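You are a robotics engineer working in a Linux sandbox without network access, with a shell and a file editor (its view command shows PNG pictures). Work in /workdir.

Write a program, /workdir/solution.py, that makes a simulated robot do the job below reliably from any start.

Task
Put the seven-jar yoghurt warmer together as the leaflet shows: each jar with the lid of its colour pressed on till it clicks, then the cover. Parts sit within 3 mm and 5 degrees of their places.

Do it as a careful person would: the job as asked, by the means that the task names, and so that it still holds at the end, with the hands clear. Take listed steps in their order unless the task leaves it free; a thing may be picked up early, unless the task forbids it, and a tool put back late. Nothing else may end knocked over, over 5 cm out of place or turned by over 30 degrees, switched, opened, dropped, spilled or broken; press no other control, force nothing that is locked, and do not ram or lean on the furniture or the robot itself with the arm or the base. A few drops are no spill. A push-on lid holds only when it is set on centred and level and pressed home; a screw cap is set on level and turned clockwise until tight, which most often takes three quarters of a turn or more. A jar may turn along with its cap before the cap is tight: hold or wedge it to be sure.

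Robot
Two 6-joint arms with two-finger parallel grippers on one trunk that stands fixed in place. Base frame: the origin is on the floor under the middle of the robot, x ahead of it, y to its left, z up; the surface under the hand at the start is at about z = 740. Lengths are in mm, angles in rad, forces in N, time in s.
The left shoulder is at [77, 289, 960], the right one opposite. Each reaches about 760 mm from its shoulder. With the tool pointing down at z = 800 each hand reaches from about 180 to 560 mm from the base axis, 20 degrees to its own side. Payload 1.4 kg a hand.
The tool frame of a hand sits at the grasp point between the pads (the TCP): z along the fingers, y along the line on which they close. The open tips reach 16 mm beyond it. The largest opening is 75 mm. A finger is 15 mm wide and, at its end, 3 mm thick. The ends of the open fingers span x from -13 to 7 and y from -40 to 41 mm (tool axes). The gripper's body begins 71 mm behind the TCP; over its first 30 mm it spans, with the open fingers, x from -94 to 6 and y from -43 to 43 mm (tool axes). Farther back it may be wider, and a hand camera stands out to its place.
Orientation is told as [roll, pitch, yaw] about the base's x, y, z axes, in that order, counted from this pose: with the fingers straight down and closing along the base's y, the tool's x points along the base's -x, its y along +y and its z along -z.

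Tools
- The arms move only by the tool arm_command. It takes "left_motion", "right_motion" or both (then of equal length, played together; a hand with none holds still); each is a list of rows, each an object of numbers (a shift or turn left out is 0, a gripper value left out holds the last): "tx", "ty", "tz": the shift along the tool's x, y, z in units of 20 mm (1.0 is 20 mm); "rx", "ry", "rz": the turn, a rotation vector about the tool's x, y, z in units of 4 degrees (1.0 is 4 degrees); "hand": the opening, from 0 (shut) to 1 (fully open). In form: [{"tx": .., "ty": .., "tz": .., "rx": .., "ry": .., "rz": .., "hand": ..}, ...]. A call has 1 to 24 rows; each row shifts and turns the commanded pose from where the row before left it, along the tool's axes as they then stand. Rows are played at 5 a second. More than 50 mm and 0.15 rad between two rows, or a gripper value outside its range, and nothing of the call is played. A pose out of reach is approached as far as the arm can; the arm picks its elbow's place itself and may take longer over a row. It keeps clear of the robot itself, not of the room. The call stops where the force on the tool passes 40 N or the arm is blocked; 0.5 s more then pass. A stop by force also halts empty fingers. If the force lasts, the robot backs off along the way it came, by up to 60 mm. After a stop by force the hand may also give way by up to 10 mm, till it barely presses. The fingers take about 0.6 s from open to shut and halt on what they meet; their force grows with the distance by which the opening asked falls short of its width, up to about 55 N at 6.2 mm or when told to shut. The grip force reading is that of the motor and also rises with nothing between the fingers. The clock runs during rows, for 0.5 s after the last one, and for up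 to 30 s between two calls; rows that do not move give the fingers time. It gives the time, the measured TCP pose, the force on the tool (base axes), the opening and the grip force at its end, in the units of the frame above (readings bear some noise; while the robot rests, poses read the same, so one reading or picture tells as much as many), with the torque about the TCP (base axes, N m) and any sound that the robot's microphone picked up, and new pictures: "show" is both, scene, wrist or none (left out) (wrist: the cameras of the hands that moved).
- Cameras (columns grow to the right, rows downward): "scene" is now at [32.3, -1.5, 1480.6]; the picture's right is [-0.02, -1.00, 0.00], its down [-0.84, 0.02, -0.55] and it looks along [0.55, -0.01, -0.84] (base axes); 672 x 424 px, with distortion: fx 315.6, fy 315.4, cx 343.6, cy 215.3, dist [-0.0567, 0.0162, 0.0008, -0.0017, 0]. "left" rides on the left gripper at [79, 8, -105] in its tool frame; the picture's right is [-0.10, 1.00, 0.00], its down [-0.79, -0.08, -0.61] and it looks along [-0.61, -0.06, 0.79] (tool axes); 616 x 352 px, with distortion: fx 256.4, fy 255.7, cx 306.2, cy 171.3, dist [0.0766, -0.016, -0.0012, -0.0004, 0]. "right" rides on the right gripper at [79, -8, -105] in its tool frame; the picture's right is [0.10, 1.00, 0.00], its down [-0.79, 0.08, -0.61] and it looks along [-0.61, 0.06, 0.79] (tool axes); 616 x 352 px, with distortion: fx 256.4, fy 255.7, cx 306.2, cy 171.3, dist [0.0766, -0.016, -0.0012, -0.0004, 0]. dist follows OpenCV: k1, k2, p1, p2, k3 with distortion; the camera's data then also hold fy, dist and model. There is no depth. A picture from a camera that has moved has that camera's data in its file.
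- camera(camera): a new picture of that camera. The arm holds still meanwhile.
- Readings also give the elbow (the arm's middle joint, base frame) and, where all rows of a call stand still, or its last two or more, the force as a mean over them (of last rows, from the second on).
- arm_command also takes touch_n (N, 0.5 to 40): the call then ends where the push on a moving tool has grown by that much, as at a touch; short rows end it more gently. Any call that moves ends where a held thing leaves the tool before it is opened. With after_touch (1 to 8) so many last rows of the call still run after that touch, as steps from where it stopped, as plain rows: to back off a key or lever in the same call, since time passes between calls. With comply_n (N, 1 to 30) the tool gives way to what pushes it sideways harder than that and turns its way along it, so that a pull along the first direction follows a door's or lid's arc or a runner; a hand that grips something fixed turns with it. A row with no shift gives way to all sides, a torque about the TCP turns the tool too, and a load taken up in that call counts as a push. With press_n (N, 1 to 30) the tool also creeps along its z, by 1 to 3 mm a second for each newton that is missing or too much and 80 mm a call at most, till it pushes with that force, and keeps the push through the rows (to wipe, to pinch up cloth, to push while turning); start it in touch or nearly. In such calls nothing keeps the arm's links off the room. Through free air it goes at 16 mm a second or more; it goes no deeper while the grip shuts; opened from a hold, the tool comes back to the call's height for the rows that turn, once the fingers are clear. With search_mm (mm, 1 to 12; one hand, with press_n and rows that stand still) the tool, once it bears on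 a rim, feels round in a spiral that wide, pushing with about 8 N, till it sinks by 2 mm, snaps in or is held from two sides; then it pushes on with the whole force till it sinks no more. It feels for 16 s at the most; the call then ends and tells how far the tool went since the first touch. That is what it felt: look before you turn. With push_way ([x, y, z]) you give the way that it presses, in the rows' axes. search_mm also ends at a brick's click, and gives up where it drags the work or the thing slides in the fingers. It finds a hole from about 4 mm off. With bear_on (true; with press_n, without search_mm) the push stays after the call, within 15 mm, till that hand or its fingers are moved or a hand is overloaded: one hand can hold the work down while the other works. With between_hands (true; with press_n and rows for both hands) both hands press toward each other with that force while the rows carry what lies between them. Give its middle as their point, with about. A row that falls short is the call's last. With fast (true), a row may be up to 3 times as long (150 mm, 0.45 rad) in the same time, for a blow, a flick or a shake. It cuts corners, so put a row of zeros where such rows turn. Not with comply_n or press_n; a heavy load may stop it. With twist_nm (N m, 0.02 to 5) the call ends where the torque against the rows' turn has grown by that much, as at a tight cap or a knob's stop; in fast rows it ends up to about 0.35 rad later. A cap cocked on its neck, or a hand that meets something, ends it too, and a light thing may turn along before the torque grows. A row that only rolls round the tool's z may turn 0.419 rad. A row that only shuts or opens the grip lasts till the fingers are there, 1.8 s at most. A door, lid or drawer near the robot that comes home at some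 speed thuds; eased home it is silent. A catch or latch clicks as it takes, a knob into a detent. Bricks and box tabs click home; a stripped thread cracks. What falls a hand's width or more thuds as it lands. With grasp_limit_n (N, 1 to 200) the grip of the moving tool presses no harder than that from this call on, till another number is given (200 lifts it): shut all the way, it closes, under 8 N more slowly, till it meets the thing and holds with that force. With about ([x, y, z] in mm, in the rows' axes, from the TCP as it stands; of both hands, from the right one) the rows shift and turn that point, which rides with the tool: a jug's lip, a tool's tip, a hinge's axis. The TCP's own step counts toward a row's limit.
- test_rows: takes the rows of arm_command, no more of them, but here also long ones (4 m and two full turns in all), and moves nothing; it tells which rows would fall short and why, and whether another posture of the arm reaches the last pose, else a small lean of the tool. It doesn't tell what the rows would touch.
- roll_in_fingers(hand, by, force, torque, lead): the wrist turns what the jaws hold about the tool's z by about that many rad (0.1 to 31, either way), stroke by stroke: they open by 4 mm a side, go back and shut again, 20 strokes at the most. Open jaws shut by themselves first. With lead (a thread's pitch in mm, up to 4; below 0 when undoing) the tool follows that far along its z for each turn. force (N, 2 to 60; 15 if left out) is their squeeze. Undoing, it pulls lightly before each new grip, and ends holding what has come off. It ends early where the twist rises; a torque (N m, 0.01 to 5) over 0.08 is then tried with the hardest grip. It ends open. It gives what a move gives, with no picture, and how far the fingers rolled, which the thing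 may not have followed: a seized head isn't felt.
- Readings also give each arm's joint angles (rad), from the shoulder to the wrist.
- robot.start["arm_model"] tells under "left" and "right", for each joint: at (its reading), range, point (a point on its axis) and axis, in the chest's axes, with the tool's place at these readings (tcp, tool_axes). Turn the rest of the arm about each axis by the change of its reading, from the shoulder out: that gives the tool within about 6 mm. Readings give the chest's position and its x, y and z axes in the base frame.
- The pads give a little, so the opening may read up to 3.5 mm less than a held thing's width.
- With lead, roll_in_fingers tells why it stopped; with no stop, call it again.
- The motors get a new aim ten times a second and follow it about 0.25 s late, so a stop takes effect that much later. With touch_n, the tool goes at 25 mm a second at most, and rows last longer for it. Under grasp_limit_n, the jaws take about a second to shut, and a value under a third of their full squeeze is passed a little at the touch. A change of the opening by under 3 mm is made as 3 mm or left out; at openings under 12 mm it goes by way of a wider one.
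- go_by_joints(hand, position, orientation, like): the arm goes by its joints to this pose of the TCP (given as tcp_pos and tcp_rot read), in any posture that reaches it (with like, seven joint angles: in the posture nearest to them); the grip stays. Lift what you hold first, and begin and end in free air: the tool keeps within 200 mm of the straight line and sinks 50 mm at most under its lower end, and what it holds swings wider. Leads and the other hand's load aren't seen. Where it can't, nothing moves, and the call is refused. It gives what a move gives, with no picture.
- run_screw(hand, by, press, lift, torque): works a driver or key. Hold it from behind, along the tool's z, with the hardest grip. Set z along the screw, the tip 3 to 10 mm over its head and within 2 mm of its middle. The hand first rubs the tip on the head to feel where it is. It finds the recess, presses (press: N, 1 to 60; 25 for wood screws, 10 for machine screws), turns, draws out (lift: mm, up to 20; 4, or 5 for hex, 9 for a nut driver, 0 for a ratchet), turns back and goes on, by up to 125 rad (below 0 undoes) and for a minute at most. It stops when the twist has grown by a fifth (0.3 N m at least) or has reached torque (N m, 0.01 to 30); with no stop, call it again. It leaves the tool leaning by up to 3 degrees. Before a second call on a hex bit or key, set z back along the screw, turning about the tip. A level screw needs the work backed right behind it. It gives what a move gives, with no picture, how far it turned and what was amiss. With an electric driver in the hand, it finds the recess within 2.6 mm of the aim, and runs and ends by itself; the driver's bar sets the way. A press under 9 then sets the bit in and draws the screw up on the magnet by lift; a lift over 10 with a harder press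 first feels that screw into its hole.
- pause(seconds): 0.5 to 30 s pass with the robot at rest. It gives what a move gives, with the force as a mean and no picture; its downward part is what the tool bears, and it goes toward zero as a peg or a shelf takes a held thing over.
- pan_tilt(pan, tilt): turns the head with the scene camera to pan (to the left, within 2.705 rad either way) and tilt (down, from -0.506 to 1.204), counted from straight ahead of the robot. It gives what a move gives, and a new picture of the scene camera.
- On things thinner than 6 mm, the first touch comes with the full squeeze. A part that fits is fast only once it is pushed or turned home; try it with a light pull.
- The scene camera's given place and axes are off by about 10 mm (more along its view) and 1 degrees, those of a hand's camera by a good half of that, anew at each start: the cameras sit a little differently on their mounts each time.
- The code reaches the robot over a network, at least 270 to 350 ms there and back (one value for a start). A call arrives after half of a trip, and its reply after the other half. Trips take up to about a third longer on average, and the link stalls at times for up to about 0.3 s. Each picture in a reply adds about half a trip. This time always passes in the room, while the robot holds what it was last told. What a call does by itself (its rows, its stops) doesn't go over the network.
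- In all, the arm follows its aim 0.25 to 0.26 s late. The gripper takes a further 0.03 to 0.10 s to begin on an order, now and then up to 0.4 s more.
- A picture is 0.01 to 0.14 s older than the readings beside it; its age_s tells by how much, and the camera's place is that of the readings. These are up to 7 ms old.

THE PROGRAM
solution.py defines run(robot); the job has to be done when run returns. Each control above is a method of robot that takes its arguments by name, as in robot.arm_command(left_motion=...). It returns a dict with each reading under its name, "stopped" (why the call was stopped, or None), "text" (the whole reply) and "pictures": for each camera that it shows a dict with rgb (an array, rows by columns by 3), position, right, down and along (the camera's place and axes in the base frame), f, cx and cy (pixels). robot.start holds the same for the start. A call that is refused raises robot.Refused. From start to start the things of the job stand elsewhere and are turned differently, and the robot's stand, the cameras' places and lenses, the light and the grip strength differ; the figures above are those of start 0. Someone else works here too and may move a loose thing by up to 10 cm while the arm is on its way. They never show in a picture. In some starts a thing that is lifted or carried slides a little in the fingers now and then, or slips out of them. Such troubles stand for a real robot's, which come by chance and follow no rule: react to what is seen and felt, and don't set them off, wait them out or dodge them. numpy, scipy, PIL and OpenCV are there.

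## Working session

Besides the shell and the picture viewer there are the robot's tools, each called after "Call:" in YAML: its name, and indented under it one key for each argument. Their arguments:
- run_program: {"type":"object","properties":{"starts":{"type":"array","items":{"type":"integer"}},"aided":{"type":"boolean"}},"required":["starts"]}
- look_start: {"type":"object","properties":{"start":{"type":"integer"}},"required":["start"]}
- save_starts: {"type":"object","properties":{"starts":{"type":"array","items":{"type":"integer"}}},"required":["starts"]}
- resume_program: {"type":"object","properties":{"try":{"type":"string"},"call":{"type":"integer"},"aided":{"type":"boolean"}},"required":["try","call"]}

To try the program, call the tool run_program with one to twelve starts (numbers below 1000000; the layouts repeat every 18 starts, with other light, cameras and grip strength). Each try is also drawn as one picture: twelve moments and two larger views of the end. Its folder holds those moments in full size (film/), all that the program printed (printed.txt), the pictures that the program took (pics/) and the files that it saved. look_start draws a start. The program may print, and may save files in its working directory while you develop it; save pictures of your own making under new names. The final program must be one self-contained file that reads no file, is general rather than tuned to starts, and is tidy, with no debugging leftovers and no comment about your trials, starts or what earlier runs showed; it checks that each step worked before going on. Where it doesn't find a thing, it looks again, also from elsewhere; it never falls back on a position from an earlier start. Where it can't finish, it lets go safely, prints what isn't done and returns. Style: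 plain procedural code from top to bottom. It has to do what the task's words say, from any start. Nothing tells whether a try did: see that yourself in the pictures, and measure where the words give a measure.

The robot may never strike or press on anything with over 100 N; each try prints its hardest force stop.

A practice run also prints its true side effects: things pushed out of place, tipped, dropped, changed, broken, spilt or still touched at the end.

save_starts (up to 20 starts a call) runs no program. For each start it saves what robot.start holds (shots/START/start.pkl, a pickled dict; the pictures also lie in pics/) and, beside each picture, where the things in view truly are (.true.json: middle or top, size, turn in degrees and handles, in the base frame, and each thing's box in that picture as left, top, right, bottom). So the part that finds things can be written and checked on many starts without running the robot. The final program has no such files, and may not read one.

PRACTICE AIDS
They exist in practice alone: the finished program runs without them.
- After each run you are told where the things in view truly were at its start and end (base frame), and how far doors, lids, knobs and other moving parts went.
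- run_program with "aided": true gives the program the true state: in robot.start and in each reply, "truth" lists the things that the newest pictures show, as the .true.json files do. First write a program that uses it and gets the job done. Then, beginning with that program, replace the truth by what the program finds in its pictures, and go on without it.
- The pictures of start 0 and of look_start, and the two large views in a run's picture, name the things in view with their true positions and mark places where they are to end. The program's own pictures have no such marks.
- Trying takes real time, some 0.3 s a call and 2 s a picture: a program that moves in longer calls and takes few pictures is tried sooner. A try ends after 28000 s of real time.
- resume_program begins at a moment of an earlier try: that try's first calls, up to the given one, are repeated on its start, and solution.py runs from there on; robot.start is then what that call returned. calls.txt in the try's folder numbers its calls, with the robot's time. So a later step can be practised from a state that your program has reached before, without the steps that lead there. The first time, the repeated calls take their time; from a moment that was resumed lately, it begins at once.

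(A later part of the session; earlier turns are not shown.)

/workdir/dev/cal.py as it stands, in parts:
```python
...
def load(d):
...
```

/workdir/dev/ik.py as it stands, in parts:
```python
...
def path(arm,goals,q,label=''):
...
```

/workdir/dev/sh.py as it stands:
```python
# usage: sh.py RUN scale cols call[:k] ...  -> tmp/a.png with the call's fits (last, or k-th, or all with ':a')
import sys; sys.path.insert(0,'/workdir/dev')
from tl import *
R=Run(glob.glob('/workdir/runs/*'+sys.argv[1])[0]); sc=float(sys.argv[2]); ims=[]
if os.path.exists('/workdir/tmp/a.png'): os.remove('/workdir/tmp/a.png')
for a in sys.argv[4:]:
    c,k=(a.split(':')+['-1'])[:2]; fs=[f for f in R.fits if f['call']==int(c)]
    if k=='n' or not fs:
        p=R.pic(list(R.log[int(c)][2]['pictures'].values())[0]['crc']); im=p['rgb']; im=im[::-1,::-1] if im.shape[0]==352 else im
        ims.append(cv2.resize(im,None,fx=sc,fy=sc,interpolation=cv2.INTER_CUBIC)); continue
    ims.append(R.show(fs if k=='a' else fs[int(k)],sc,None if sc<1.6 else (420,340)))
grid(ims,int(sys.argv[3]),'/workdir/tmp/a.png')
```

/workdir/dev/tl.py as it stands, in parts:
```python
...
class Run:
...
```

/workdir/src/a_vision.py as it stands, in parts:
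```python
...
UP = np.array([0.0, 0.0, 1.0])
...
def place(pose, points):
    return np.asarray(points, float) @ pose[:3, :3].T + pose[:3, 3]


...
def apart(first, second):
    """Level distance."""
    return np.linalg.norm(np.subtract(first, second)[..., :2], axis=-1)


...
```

```bash
cd /workdir && cat > dev/ev.py <<'E'
# usage: ev.py RUN [names] -> events with troubles / given names
import sys,pickle,glob
for d in sorted(glob.glob('/workdir/runs/*'+sys.argv[1]+('*' if sys.argv[1][-1]=='_' else ''))):
    E=pickle.load(open(d+'/ev.pkl','rb')); seen=set(); out=[]
    for e in E[::-1]:
        if 'trouble' in e and e['last'] not in seen: seen.add(e['last']); out.append('%s@%d:%s'%(e['name'],e['last'],e['trouble'][4:44]))
        elif e['name'] in sys.argv[2:]: out.append('%s %d-%d'%(e['name'],e['first'],e['last']))
    print(d[14:],' | '.join(out[::-1][:14]))
E
python3 dev/ev.py 018_ bear_down | cut -c1-520; python3 dev/lg.py 018_start0 170 192 x | cut -c1-160
```

```text
018_start0 bear_down 144-146 | bear_down 163-165 | bear_down 182-196 | press_home@200:right arm does not reach that far | press_home@204:right arm does not reach that far | press_home@208:right arm does not reach that far | press_home@212:right arm does not reach that far | press_home@216:right arm does not reach that far | press_home@220:right arm does not reach that far | press_home@224:right arm does not reach that far
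018_start1 carry@53:red jar is not in the fingers | bear_down 156-157 | pick@164:white lid has moved | bear_down 180-183 | bear_down 188-202 | pick@205:white lid has moved | bear_down 211-225 | pick@228:white lid has moved | bear_down 244-246 | pick@254:white lid is not in the fingers | pick@265:fingers have not closed squarely on the  | bear_down 283-284 | seek@297:white lid is not seen | bear_down 314-315
018_start13 bear_down 139-141 | bear_down 148-162 | bear_down 176-181 | bear_down 198-201 | bear_down 218-232 | press_home@236:right arm does not reach that far | press_home@240:right arm does not reach that far | press_home@244:right arm does not reach that far | press_home@248:right arm does not reach that far | press_home@252:right arm does not reach that far | press_home@256:right arm does not reach that far | press_home@260:right arm does not reach that far
018_start20 carry@110:green jar is not in the fingers | bear_down 163-167 | bear_down 185-188 | bear_down 206-220 | press_home@224:right arm does not reach that far | press_home@228:right arm does not reach that far | press_home@232:right arm does not reach that far | press_home@236:right arm does not reach that far | press_home@240:right arm does not reach that far | press_home@244:right arm does not reach that far | press_home@248:right arm does not reach that far
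018_start21 bear_down 145-148 | bear_down 166-169 | pick@175:red lid has moved | bear_down 193-207 | press_home@211:right arm does not reach that far | press_home@215:right arm does not reach that far | press_home@219:right arm does not reach that far | press_home@223:right arm does not reach that far | press_home@227:right arm does not reach that far | press_home@231:right arm does not reach that far
018_start23 bear_down 137-138 | bear_down 157-160 | bear_down 181-195 | press_home@199:right arm does not reach that far | press_home@203:right arm does not reach that far | press_home@207:right arm does not reach that far | press_home@211:right arm does not reach that far | press_home@215:right arm does not reach that far | press_home@219:right arm does not reach that far | press_home@223:right arm does not reach that far
018_start24 fetch@14:white jar is out of reach | sight@17:white jar is not where it was seen | bear_down 148-150 | bear_down 168-171 | bear_down 186-200 | press_home@204:right arm does not reach that far | press_home@208:right arm does not reach that far | press_home@212:right arm does not reach that far | press_home@216:right arm does not reach that far | press_home@220:right arm does not reach that far | press_home@224:right arm does not reach that far | press_home@228:right arm does not reach that far
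018_start4 carry@21:right arm stopped in row 4 (right hand): | carry@23:white jar is not in the fingers | sight@29:white jar is not where it was seen | bear_down 161-167 | bear_down 183-189 | bear_down 207-219 | bear_down 248-250 | bear_down 269-272 | bear_down 290-294 | bear_down 324-338 | press_home@342:right arm does not reach that far | recover@344:warmer is not seen | recover@345:warmer is not seen | recover@346:warmer is not seen
170 435s sight>travel.m r13 [558.5 -486.5 884.6] F[-2 2 0] g73.2
171 437s fetch>pick.m r7 [610.4 -495.9 790.4] F[-1 -1 0] g73.2 |rl 615,-499,750 t0
172 440s fetch>pick>lower r6 [607.7 -493.6 768.1] F[-1 0 0] g73.2 |rl 615,-499,750 t0
173 441s fetch>pick.m r2 [607.7 -493.5 767.9] F[0 0 1] g73.2 |rl 615,-499,750 t0
174 443s fetch>pick>grip r1 [608.7 -493.8 767.7] F[-1 -1 2] g56.5 |rl 616,-499,750 t0
175 448s put_in>carry.m r23 [544.2 -128.3 877.8] F[0 -1 0] g56.5 |rl 552,-128,860 t1 |wl 515,-123,831 t0
176 450s carry_out>put_in.m r2 [573.6 -141.3 882.9] F[2 0 0] g56.5 |rl 581,-143,865 t0 |rj 584,-140,772 t0
177 452s put_in>align.m r4 [575.1 -140.3 862.2] F[0 0 0] g56.5 |rj 584,-140,772 t0 |rl 583,-142,844 t0
178 454s put_in>align.m r3 [576. -138. 862.7] F[-3 -1 0] g56.5 |rj 584,-140,772 t0 |rl 584,-141,845 t0
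179 456s put_in>align.m r3 [575.4 -137. 862.4] F[-3 -2 0] g56.5 |rj 584,-140,772 t0 |rl 584,-140,845 t0
180 458s carry_out>put_in r2 [574.9 -136.9 857.9] F[-1 -1 1] g56.5 |rj 584,-140,772 t0 |rl 583,-139,841 t0
181 459s carry_out>put_in r2 [575. -136.3 854.3] F[0 0 1] g56.5 |rj 584,-140,772 t0 |rl 583,-139,836 t0
182 460s carry_out>put_in r2 [575.6 -136.2 849.7] F[-4 -2 1] g56.5 |rj 584,-139,772 t0 |rl 584,-139,832 t1
183 461s carry_out>put_in>bear_down r2 [576.5 -137.2 849.1] F[2 0 7] g56.5 |rj 585,-139,772 t0 |rl 585,-139,832 t0
184 462s carry_out>put_in>bear_down r1 [576.9 -136.9 848. ] F[-2 -2 7] g56.5 |rj 585,-139,772 t0 |rl 585,-139,832 t0
185 463s carry_out>put_in>bear_down r1 [576.8 -136.7 847.7] F[-1 0 11] g56.5 |rj 585,-139,772 t0 |rl 586,-139,832 t0
186 464s carry_out>put_in>bear_down r1 [576.5 -136.7 847.3] F[0 0 13] g56.5 |rj 585,-139,772 t0 |rl 586,-139,832 t0
187 465s carry_out>put_in>bear_down r1 [576.9 -137. 846.8] F[-4 -2 10] g56.5 |rj 585,-139,772 t0 |rl 586,-139,832 t0
188 466s carry_out>put_in>bear_down r1 [576.8 -137. 846.8] F[-1 0 14] g56.5 |rj 585,-139,772 t0 |rl 586,-139,832 t0
189 468s carry_out>put_in>bear_down r1 [576.4 -136. 846.5] F[-1 0 15] g56.5 |rj 586,-139,772 t0 |rl 586,-139,832 t0
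190 468s carry_out>put_in>bear_down r1 [576.9 -137. 846.6] F[0 0 15] g56.5 |rj 586,-139,772 t0 |rl 586,-139,832 t0
191 470s carry_out>put_in>bear_down r1 [576.7 -136.3 846.2] F[-5 -1 14] g56.5 |rj 586,-139,772 t0 |rl 586,-139,832 t0
```

```bash
cd /workdir && cat > dev/bd.py <<'E'
# one line per bear_down: tilt, distance, force series, click, lid minus jar offset
import sys; sys.path.insert(0,'/workdir/dev')
from tl import *
for d in sorted(glob.glob('/workdir/runs/'+sys.argv[1]+'*')):
    R=Run(d)
    for e in pickle.load(open(d+'/ev.pkl','rb')):
        if e['name']!='bear_down': continue
        L=[R.log[i][2] for i in range(e['first'],e['last']+1)]; r=L[-1]; p=np.array(r['right_tcp_pos'])
        T=[t for t in r.get('truth') or [] if apart(t['centre'],p)<25 and 'warmer' not in t['name']]
        print(d[18:],e['first'],'tip' if not e['args'][0]['held'] else 't%d'%e['args'][0]['tilt'],'D%d'%apart(p,[60,-300]),' '.join('%.0f'%x['right_ft_force'][2] for x in L),'SNAP' if any(x.get('heard') for x in L) else '--',
          'dz%.1f'%(L[0]['right_tcp_pos'][2]-p[2]),'xy%s'%np.round(r['right_ft_force'][:2]).astype(int),[t['name'].split()[-1][0]+'%d,%d,%d t%d'%(*t['centre'][:2],t['foot_top_z'][0],t['tilt']) for t in T] if not any(x.get('heard') for x in L) else '')
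E
python3 dev/bd.py 018 | sed "s/'//g"; python3 - <<'E'
import sys; sys.path.insert(0,'/workdir/dev')
from tl import *
R=Run('/workdir/runs/018_start0')
for i in range(183,197): k,r=R.log[i][1:]; print(i,[round(20*sum(row.get(a,0) for row in k['right_motion']),1) for a in ('tx','ty','tz')],[round(4*sum(row.get(a,0) for row in k['right_motion']),1) for a in ('rx','ry','rz')],r['right_tcp_rot'],r['right_moment'])
E
```

```text
183 [2.4, -0.5, 3.3] [-0.2, 0.2, -0.0] [-0.052, -0.525, -0.138] [0.0, 0.06, 0.04]
184 [3.0, 0.4, 2.3] [0.1, 0.6, 0.1] [-0.056, -0.52, -0.136] [0.05, -0.01, 0.06]
185 [2.8, -0.0, 1.2] [-0.0, 0.3, 0.2] [-0.052, -0.524, -0.143] [0.01, 0.04, 0.02]
186 [2.5, -0.2, 1.0] [-0.0, 0.6, -0.2] [-0.051, -0.525, -0.143] [-0.04, 0.03, 0.01]
187 [2.0, -0.2, 0.8] [0.0, 0.6, -0.2] [-0.052, -0.518, -0.143] [0.0, -0.09, -0.01]
188 [2.2, -0.0, 0.1] [-0.0, 0.2, -0.2] [-0.051, -0.522, -0.143] [-0.05, -0.04, 0.01]
189 [2.1, 0.0, 0.2] [0.0, 0.4, -0.2] [-0.054, -0.522, -0.14] [0.02, -0.07, -0.01]
190 [1.5, -0.9, 0.2] [-0.0, 0.4, -0.0] [-0.051, -0.522, -0.141] [-0.04, -0.08, 0.01]
191 [2.1, 0.0, -0.0] [0.1, 0.4, -0.1] [-0.054, -0.519, -0.138] [0.0, -0.16, 0.0]
192 [1.6, -0.7, -0.2] [0.0, 0.3, 0.1] [-0.05, -0.52, -0.143] [-0.04, -0.13, 0.0]
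193 [1.6, -0.2, 0.2] [0.1, 0.3, -0.2] [-0.05, -0.52, -0.141] [0.0, -0.1, 0.0]
194 [1.1, -0.9, 0.1] [0.2, 0.3, -0.1] [-0.049, -0.522, -0.143] [-0.08, -0.1, -0.05]
195 [0.8, -0.6, -0.1] [0.2, 0.4, -0.2] [-0.052, -0.516, -0.143] [-0.06, -0.17, -0.01]
196 [1.1, -0.3, -0.1] [-0.0, 0.1, -0.2] [-0.049, -0.522, -0.145] [-0.06, -0.11, 0.01]Traceback (most recent call last):
  File "/workdir/dev/bd.py", line 10, in <module>
    print(d[18:],e['first'],'tip' if not e['args'][0]['held'] else 't%d'%e['args'][0]['tilt'],'D%d'%apart(p,[60,-300]),' '.join('%.0f'%x['right_ft_force'][2] for x in L),'SNAP' if any(x.get('heard') for x in L) else '--',
                                                                                                    ~~~~~^^^^^^^^^^^^^
  File "/workdir/src/a_vision.py", line 63, in apart
    return np.linalg.norm(np.subtract(first, second)[..., :2], axis=-1)
                          ~~~~~~~~~~~^^^^^^^^^^^^^^^
ValueError: operands could not be broadcast together with shapes (3,) (2,) 
```

```bash
cd /workdir && sed -i 's/apart(p,\[60,-300\])/apart(p,[60,-300,0])/' dev/bd.py && python3 dev/bd.py 018 | sed "s/'//g"; python3 dev/lg.py 018_start1 148 166 | grep -v "^ *survey" | cut -c1-150
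```

```text
start0 144 t20 D485 6 9 12 SNAP dz2.3 xy[-2  0] 
start0 163 t20 D422 5 14 18 SNAP dz2.9 xy[-1  0] 
start0 182 t30 D541 1 7 7 11 13 10 14 15 15 14 15 14 16 14 16 -- dz4.0 xy[ 0 -1] [j585,-139,772 t0, l586,-139,832 t0]
start1 156 t20 D488 16 26 -- dz1.9 xy[-6 -2] [j538,-153,772 t1, l531,-157,838 t2]
start1 180 t22 D490 14 18 19 25 -- dz7.4 xy[0 0] [j537,-154,772 t0, l531,-157,825 t16]
start1 188 tip D494 1 13 20 26 28 27 28 28 30 27 29 28 28 28 28 -- dz11.0 xy[-6 -2] [j538,-153,772 t0, l533,-155,826 t15]
start1 211 tip D492 -0 6 15 20 25 27 27 28 27 28 27 28 29 29 29 -- dz10.0 xy[-5 -1] [j538,-153,772 t0, l533,-155,826 t15]
start1 244 t22 D489 14 17 25 -- dz2.2 xy[-1 -2] [j538,-153,772 t0, l527,-155,826 t20]
start1 283 t20 D487 20 27 -- dz4.5 xy[-7 -4] [j538,-153,772 t0, l529,-158,840 t180]
start1 314 t22 D484 19 27 -- dz4.2 xy[-7 -5] [j538,-153,772 t0, l529,-157,840 t180]
start1 332 t22 D485 19 27 -- dz3.2 xy[-7 -2] [j538,-153,772 t0, l528,-159,840 t180]
start13 139 t20 D495 9 15 22 -- dz3.5 xy[-4 -2] [j504,-78,772 t0, l505,-76,828 t11]
start13 148 tip D498 0 5 7 7 9 8 10 13 10 10 12 14 12 11 12 -- dz9.6 xy[1 0] [j503,-78,772 t0, l504,-78,832 t0]
start13 176 t22 D492 6 12 12 17 18 21 SNAP dz4.5 xy[-4 -2] 
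start13 198 t20 D424 4 10 16 19 SNAP dz3.7 xy[-3 -2] 
start13 218 t24 D544 1 5 6 8 6 10 10 12 9 12 8 11 11 9 11 -- dz5.2 xy[1 0] [j571,-102,772 t0, l571,-101,832 t0]
start20 163 t20 D486 3 8 13 16 16 SNAP dz4.1 xy[-2 -2] 
start20 185 t20 D418 5 10 14 20 SNAP dz3.2 xy[-3 -1] 
start20 206 t28 D543 4 4 10 10 13 13 14 14 16 15 16 13 15 17 16 -- dz4.1 xy[-1  0] [j589,-154,772 t0, l589,-153,832 t0]
start21 145 t20 D508 4 10 11 16 SNAP dz4.2 xy[-2  0] 
start21 166 t20 D442 4 9 16 19 SNAP dz4.0 xy[-1 -1] 
start21 193 t30 D565 1 4 8 9 9 12 10 12 13 13 11 12 13 13 14 -- dz4.3 xy[0 0] [j611,-149,772 t0, l611,-149,832 t0]
start23 137 t20 D491 11 14 SNAP dz7.4 xy[0 1] 
start23 157 t20 D446 2 9 14 18 SNAP dz3.8 xy[-4 -2] 
start23 181 t32 D560 1 6 8 9 12 12 12 11 11 12 13 13 10 10 11 -- dz2.6 xy[-1  0] [j603,-135,772 t0, l603,-134,832 t0]
start24 148 t20 D452 5 12 14 SNAP dz3.0 xy[-2  0] 
start24 168 t20 D410 2 10 14 16 SNAP dz3.4 xy[-4 -2] 
start24 186 t30 D519 0 6 11 10 13 15 15 14 16 15 15 17 18 16 18 -- dz5.1 xy[-2 -1] [j556,-121,772 t0, l557,-121,832 t0]
start4 161 t20 D500 1 7 13 15 16 18 18 SNAP dz4.2 xy[-3 -1] 
start4 183 t20 D474 -0 8 10 14 15 17 18 SNAP dz4.5 xy[-1 -1] 
start4 207 t28 D568 -1 6 6 8 9 12 10 13 10 12 10 12 11 SNAP dz4.2 xy[-4  0] 
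start4 248 t20 D463 2 10 13 SNAP dz2.5 xy[-2 -1] 
start4 269 t20 D427 2 10 15 18 SNAP dz3.0 xy[-3 -1] 
start4 290 t34 D540 2 7 8 12 9 SNAP dz3.4 xy[-5 -1] 
start4 324 t20 D532 1 4 6 10 12 10 10 13 15 13 11 14 11 14 12 -- dz4.7 xy[-3 -2] [j533,-50,772 t0, l534,-49,832 t0]
148 468s put_in>carry.m r23 [501. -154.4 885.6] F[0 0 1] g56.9 |wl 504,-156,866 t0 |wj 537,-153,772 t0
  see_held LID 0.83 n104 [503.4 -156.7 865.5] d[0.7 0.5 1.7] lean 0.2
  see_warmer ? 0.58 n1766 [536.5 -155. 740.1] d[-0.8 -3. -0.1] lean 0.7
149 471s carry_out>put_in.m r2 [532.4 -153.8 882.9] F[-4 -2 0] g56.9 |wl 536,-155,863 t1 |wj 537,-153,772 t0
150 472s put_in>align.m r4 [532.1 -152.9 865.4] F[-1 0 0] g56.9 |wl 536,-155,845 t0 |wj 537,-153,772 t0
  see_held LID 0.85 n104 [534.9 -155.7 845.4] d[0.1 0.1 -0. ] lean 0.5
  see_warmer ? 0.55 n1768 [536.6 -154.6 740.1] d[0.1 0.4 -0. ] lean 0.7
  see_seated ? 0.40 n223 [530.2 -158.3 771.4] d[-5.4 -3.8 -0.6] lean 0.7
151 475s put_in>align.m r3 [525.4 -155.9 861.1] F[2 1 1] g56.9 |wl 528,-157,841 t0 |wj 537,-153,772 t0
  see_held LID 0.78 n104 [527.9 -158.5 841.2] d[-0.1 -0. 0.1] lean 0.6
  see_warmer ? 0.58 n1753 [536.5 -155.1 740.6] d[-0.1 -0.5 0.5] lean 0.6
  see_seated ? 0.43 n216 [529.3 -158.7 772.5] d[-0.9 -0. -0.1] lean 0.6
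152 478s put_in>align.m r3 [526.9 -155.6 865.7] F[-1 0 -1] g56.9 |wl 530,-157,845 t1 |wj 537,-153,772 t0
  see_held LID 0.79 n104 [529.5 -158.3 845.8] d[-0. -0.1 -0. ] lean 0.8
  see_warmer ? 0.57 n1762 [536.7 -155.2 740.5] d[0.2 -0.1 -0.1] lean 0.7
  see_seated ? 0.44 n216 [529.2 -158.8 772.3] d[-0.1 0.1 -0.1] lean 0.7
153 481s put_in>align.m r3 [526.3 -156.6 864.8] F[1 0 1] g56.9 |wl 530,-158,845 t1 |wj 537,-153,772 t0
  see_held LID 0.84 n104 [528.8 -159.4 845. ] d[-0.1 0. 0.1] lean 0.5
  see_warmer ? 0.60 n1760 [536.2 -155.1 740.2] d[-0.4 0.1 -0.2] lean 0.5
  see_seated ? 0.52 n216 [528.9 -158.8 772.3] d[0. -0.2 0.1] lean 0.5
154 483s carry_out>put_in r2 [526.7 -155.7 859.7] F[1 0 4] g56.9 |wj 537,-153,772 t0 |wl 530,-158,839 t1
155 484s carry_out>put_in r2 [526.4 -156. 858.4] F[-1 0 7] g56.9 |wj 537,-153,772 t0 |wl 530,-158,839 t1
156 486s carry_out>put_in r2 [526.2 -155.1 856.6] F[-4 -2 16] g56.9 |wj 538,-153,772 t1 |wl 530,-158,839 t1
157 487s carry_out>put_in>bear_down r3 [526.5 -155.9 854.7] F[-6 -2 26] g56.9 |wj 538,-153,772 t1 |wl 531,-157,838 t2
158 488s put_in>let_go>grip r1 [525.7 -156.4 839.9] F[1 1 2] g66.6 |wj 538,-153,772 t0 |wl 530,-158,826 t18
159 490s put_in>let_go.m r3 [524.9 -158. 863.9] F[-3 -1 -1] g66.6 |wl 530,-158,826 t18 |wj 538,-153,772 t0
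160 492s inspect>travel.m r5 [495.5 -166.7 895.6] F[2 1 0] g74.9 |wl 530,-158,826 t18 |gj 465,-163,772 t0
  see_warmer ? 0.51 n1765 [536.3 -153.1 740.6] d[0.1 2. 0.4] lean 0.7
  see_seated ? 0.43 n104 [530.1 -157. 838.4] d[1.8 0.3 6.9] lean 1.3
161 494s carry_out.m r2 [495. -166.9 895.7] F[2 0 1] g68.8 |wl 530,-158,826 t18 |gj 465,-163,772 t0
162 496s carry_out>pick.m r5 [527.6 -154.7 882.6] F[0 -1 0] g68.8 |wl 530,-158,826 t18 |wj 538,-153,772 t0
  follow LID 0.45 n104 [527.7 -158.5 841.3] d[-2.4 -1.5 2.9] lean 1.8
163 499s carry_out>pick>lower r6 [525. -155.4 861.1] F[-1 -1 1] g68.8 |wl 530,-158,826 t18 |wj 538,-153,772 t0
164 500s carry_out>pick.m r2 [524.9 -155.4 861.1] F[-1 1 1] g68.8 |wl 530,-158,826 t18 |wj 538,-153,772 t0
  follow LID 0.37 n104 [526.7 -159.6 842.7] d[-1.1 -1.1 1.4] lean 2.4
165 505s withdraw>travel.m r17 [249.7 -485.6 986.4] F[-1 0 -1] g68.8
```

```bash
cd /workdir && cat > dev/al.py <<'E'
# error of (jar - lid) estimates in align views: a = from the warmer fit and the jar's place at inspection, b = jar fitted in the view
import sys; sys.path.insert(0,'/workdir/dev')
from tl import *
rows=[]
for d in sorted(sum([glob.glob('/workdir/runs/'+a+'*') for a in sys.argv[1:]],[])):
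    R=Run(d); E=pickle.load(open(d+'/ev.pkl','rb')); first={}
    for e in E:
        if e['name']!='align' or e['args'][1]['kind']!='lid': continue
        jar=e['args'][1]['jar']; key=tuple(np.round(jar['at'][:2]/30)); at=first.setdefault(key,jar['at'])
        for c in range(e['first']+1,e['last']+1):
            fs={('held' if 'see_held' in f['by'] else f['by'][-1]):f for f in R.fits if f['call']==c}
            if 'held' not in fs or 'see_warmer' not in fs: continue
            lid=fs['held']['pose'][:3,3]; T=R.log[c][2]['truth']
            near=lambda w:min((t for t in T if w in t['name']),key=lambda t:apart(t['centre'],lid))
            tl_,tj=near('snap lid'),near('banded'); true=np.subtract(tj['centre'],tl_['centre'])[:2]
            W=fs['see_warmer']['pose']; a=(place(W,at+63*UP)-place(fs['held']['pose'],6*UP))[:2]-true
            b=(place(fs['see_seated']['pose'],63*UP)-place(fs['held']['pose'],6*UP))[:2]-true if 'see_seated' in fs else a*0
            view=(lid-fs['held']['cam'][:3,3])[:2]; view/=np.linalg.norm(view); M=np.array([view,[-view[1],view[0]]])
            rows.append((d[18:],c,jar['colour'],M@a,M@b,fs.get('see_seated',fs['held'])['support']))
for col in('white','red','green'):
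    r=[x for x in rows if x[2]==col]; A=np.array([x[3] for x in r]); B=np.array([x[4] for x in r])
    print(col,len(r),'a mean',A.mean(0),'sd',A.std(0),'| b median',np.median(B,0),'sd',B.std(0))
for x in rows:
    if max(np.linalg.norm(x[3]),np.linalg.norm(x[4]))>1.7: print(x[0],x[1],x[2],x[3].round(1),x[4].round(1),round(x[5],2))
E
python3 dev/al.py 018 015_start12; python3 dev/sh.py 018_start1 3 3 150:-1 160:-1 $(python3 - <<'E'
import sys; sys.path.insert(0,'/workdir/dev')
from tl import *
R=Run('/workdir/runs/018_start1'); print([f['call'] for f in R.fits if 'see_seated' in f['by']][0])
E
)
```

```text
white 41 a mean [-1.71  0.79] sd [0.77 0.77] | b median [-3.44  0.25] sd [4.34 1.39]
red 54 a mean [-0.51 -0.17] sd [1.24 0.42] | b median [-0.55 -0.35] sd [0.87 0.41]
green 18 a mean [-0.46 -0.06] sd [1.53 1.13] | b median [-0.37  0.06] sd [0.53 0.35]
start12 133 white [-1.8  0.7] [-2.5  0.2] 0.35
start12 134 white [-1.6  0.7] [-0.5  0.1] 0.5
start12 135 white [-1.7  0.8] [-0.6  0.2] 0.54
start12 172 red [-3.  -0.5] [-2.6 -0.4] 0.77
start12 173 red [-2.2 -0.8] [-1.2 -0.7] 0.7
start0 139 white [-1.3  1.2] [-3.4  0.9] 0.28
start0 140 white [-0.8  1.3] [-2.9  1. ] 0.33
start0 141 white [-0.7  0.9] [-1.9  0.4] 0.35
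start0 160 red [ 1.7 -0.1] [0.8 0.3] 0.88
start1 150 white [-1.3 -0.8] [-7.5 -2.9] 0.4
start1 151 white [-1.9 -0.1] [-9.1 -1.9] 0.43
start1 152 white [-1.7 -0.6] [-9.  -2.3] 0.44
start1 153 white [-1.  -0.4] [-8.4 -2.4] 0.52
start1 176 white [-2.4  1.8] [-8.9  2.3] 0.48
start1 177 white [-2.1  1.8] [-8.6  2.4] 0.45
start1 239 white [-0.9  2. ] [-9.2  1.9] 0.38
start1 240 white [-0.4  2.2] [-7.6  1.5] 0.46
start1 241 white [-0.1  1.6] [-7.   1.4] 0.32
start1 278 white [-2.3  0.9] [-9.4  1.9] 0.43
start1 279 white [-1.9  0.1] [-9.1  0.9] 0.38
start1 280 white [-2.3  0.2] [-9.6  0.9] 0.39
start1 309 white [-2.2  0.9] [-9.4  1.8] 0.45
start1 310 white [-2.5  1.9] [-9.9  2.9] 0.44
start1 311 white [-2.8  1.6] [-10.3   2.8] 0.48
start1 327 white [-2.8  0.8] [-10.4   1.6] 0.43
start1 328 white [-3.2  1. ] [-10.6   1.8] 0.45
start1 329 white [-3.3  1.2] [-10.8   2.1] 0.42
start13 133 white [-2.7  0.7] [-0.9 -0.3] 0.39
start13 134 white [-2.2  1. ] [ 0.3 -0.2] 0.45
start13 135 white [-1.8  1.2] [1.2 0.1] 0.48
start13 136 white [-0.9  2.2] [1.8 1.1] 0.52
start13 172 white [-2.6  1.5] [0.5 0.3] 0.48
start13 173 white [-1.8  1.2] [ 1.3 -0. ] 0.55
start13 214 red [-2.9 -0.5] [-2.5 -0.5] 0.83
start13 215 red [-3.2 -0.1] [-2.6 -0.2] 0.81
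start21 141 white [-2.2  0.5] [-0.4 -0.3] 0.53
start21 142 white [-1.9  0.9] [-0.1  0.1] 0.51
start21 187 red [-2.6 -0.2] [-1.7 -0.5] 0.68
start21 188 red [-2.9  0.1] [-1.8 -0.2] 0.68
start21 189 red [-2.7 -0.1] [-1.4 -0.7] 0.74
start21 190 red [-2.8  0.2] [-1.3 -0.5] 0.67
start23 133 white [-1.9 -0.4] [-5.4 -1.5] 0.34
start23 134 white [-2.1 -0.7] [-3.9 -1.5] 0.31
start23 173 red [-1.4 -0.7] [-1.9 -0.6] 0.77
start23 174 red [-1.3 -0. ] [-1.8  0.2] 0.77
start23 178 red [-1.4 -0.6] [-1.9 -0.6] 0.89
start24 145 white [-0.8 -0.1] [-2.  -0.5] 0.24
start24 183 red [-1.2  0.3] [-2.  -0.1] 0.69
start4 157 white [-1.9  0.1] [-0.1 -0.4] 0.58
start4 318 green [-2.7  1.9] [-1.3  0.3] 0.7
start4 319 green [-2.8  1.9] [-0.9  0.3] 0.59
start4 320 green [-3.3  1.8] [-1.5  0.1] 0.71
start4 321 green [-2.7  2.2] [-0.7  0.4] 0.73
```

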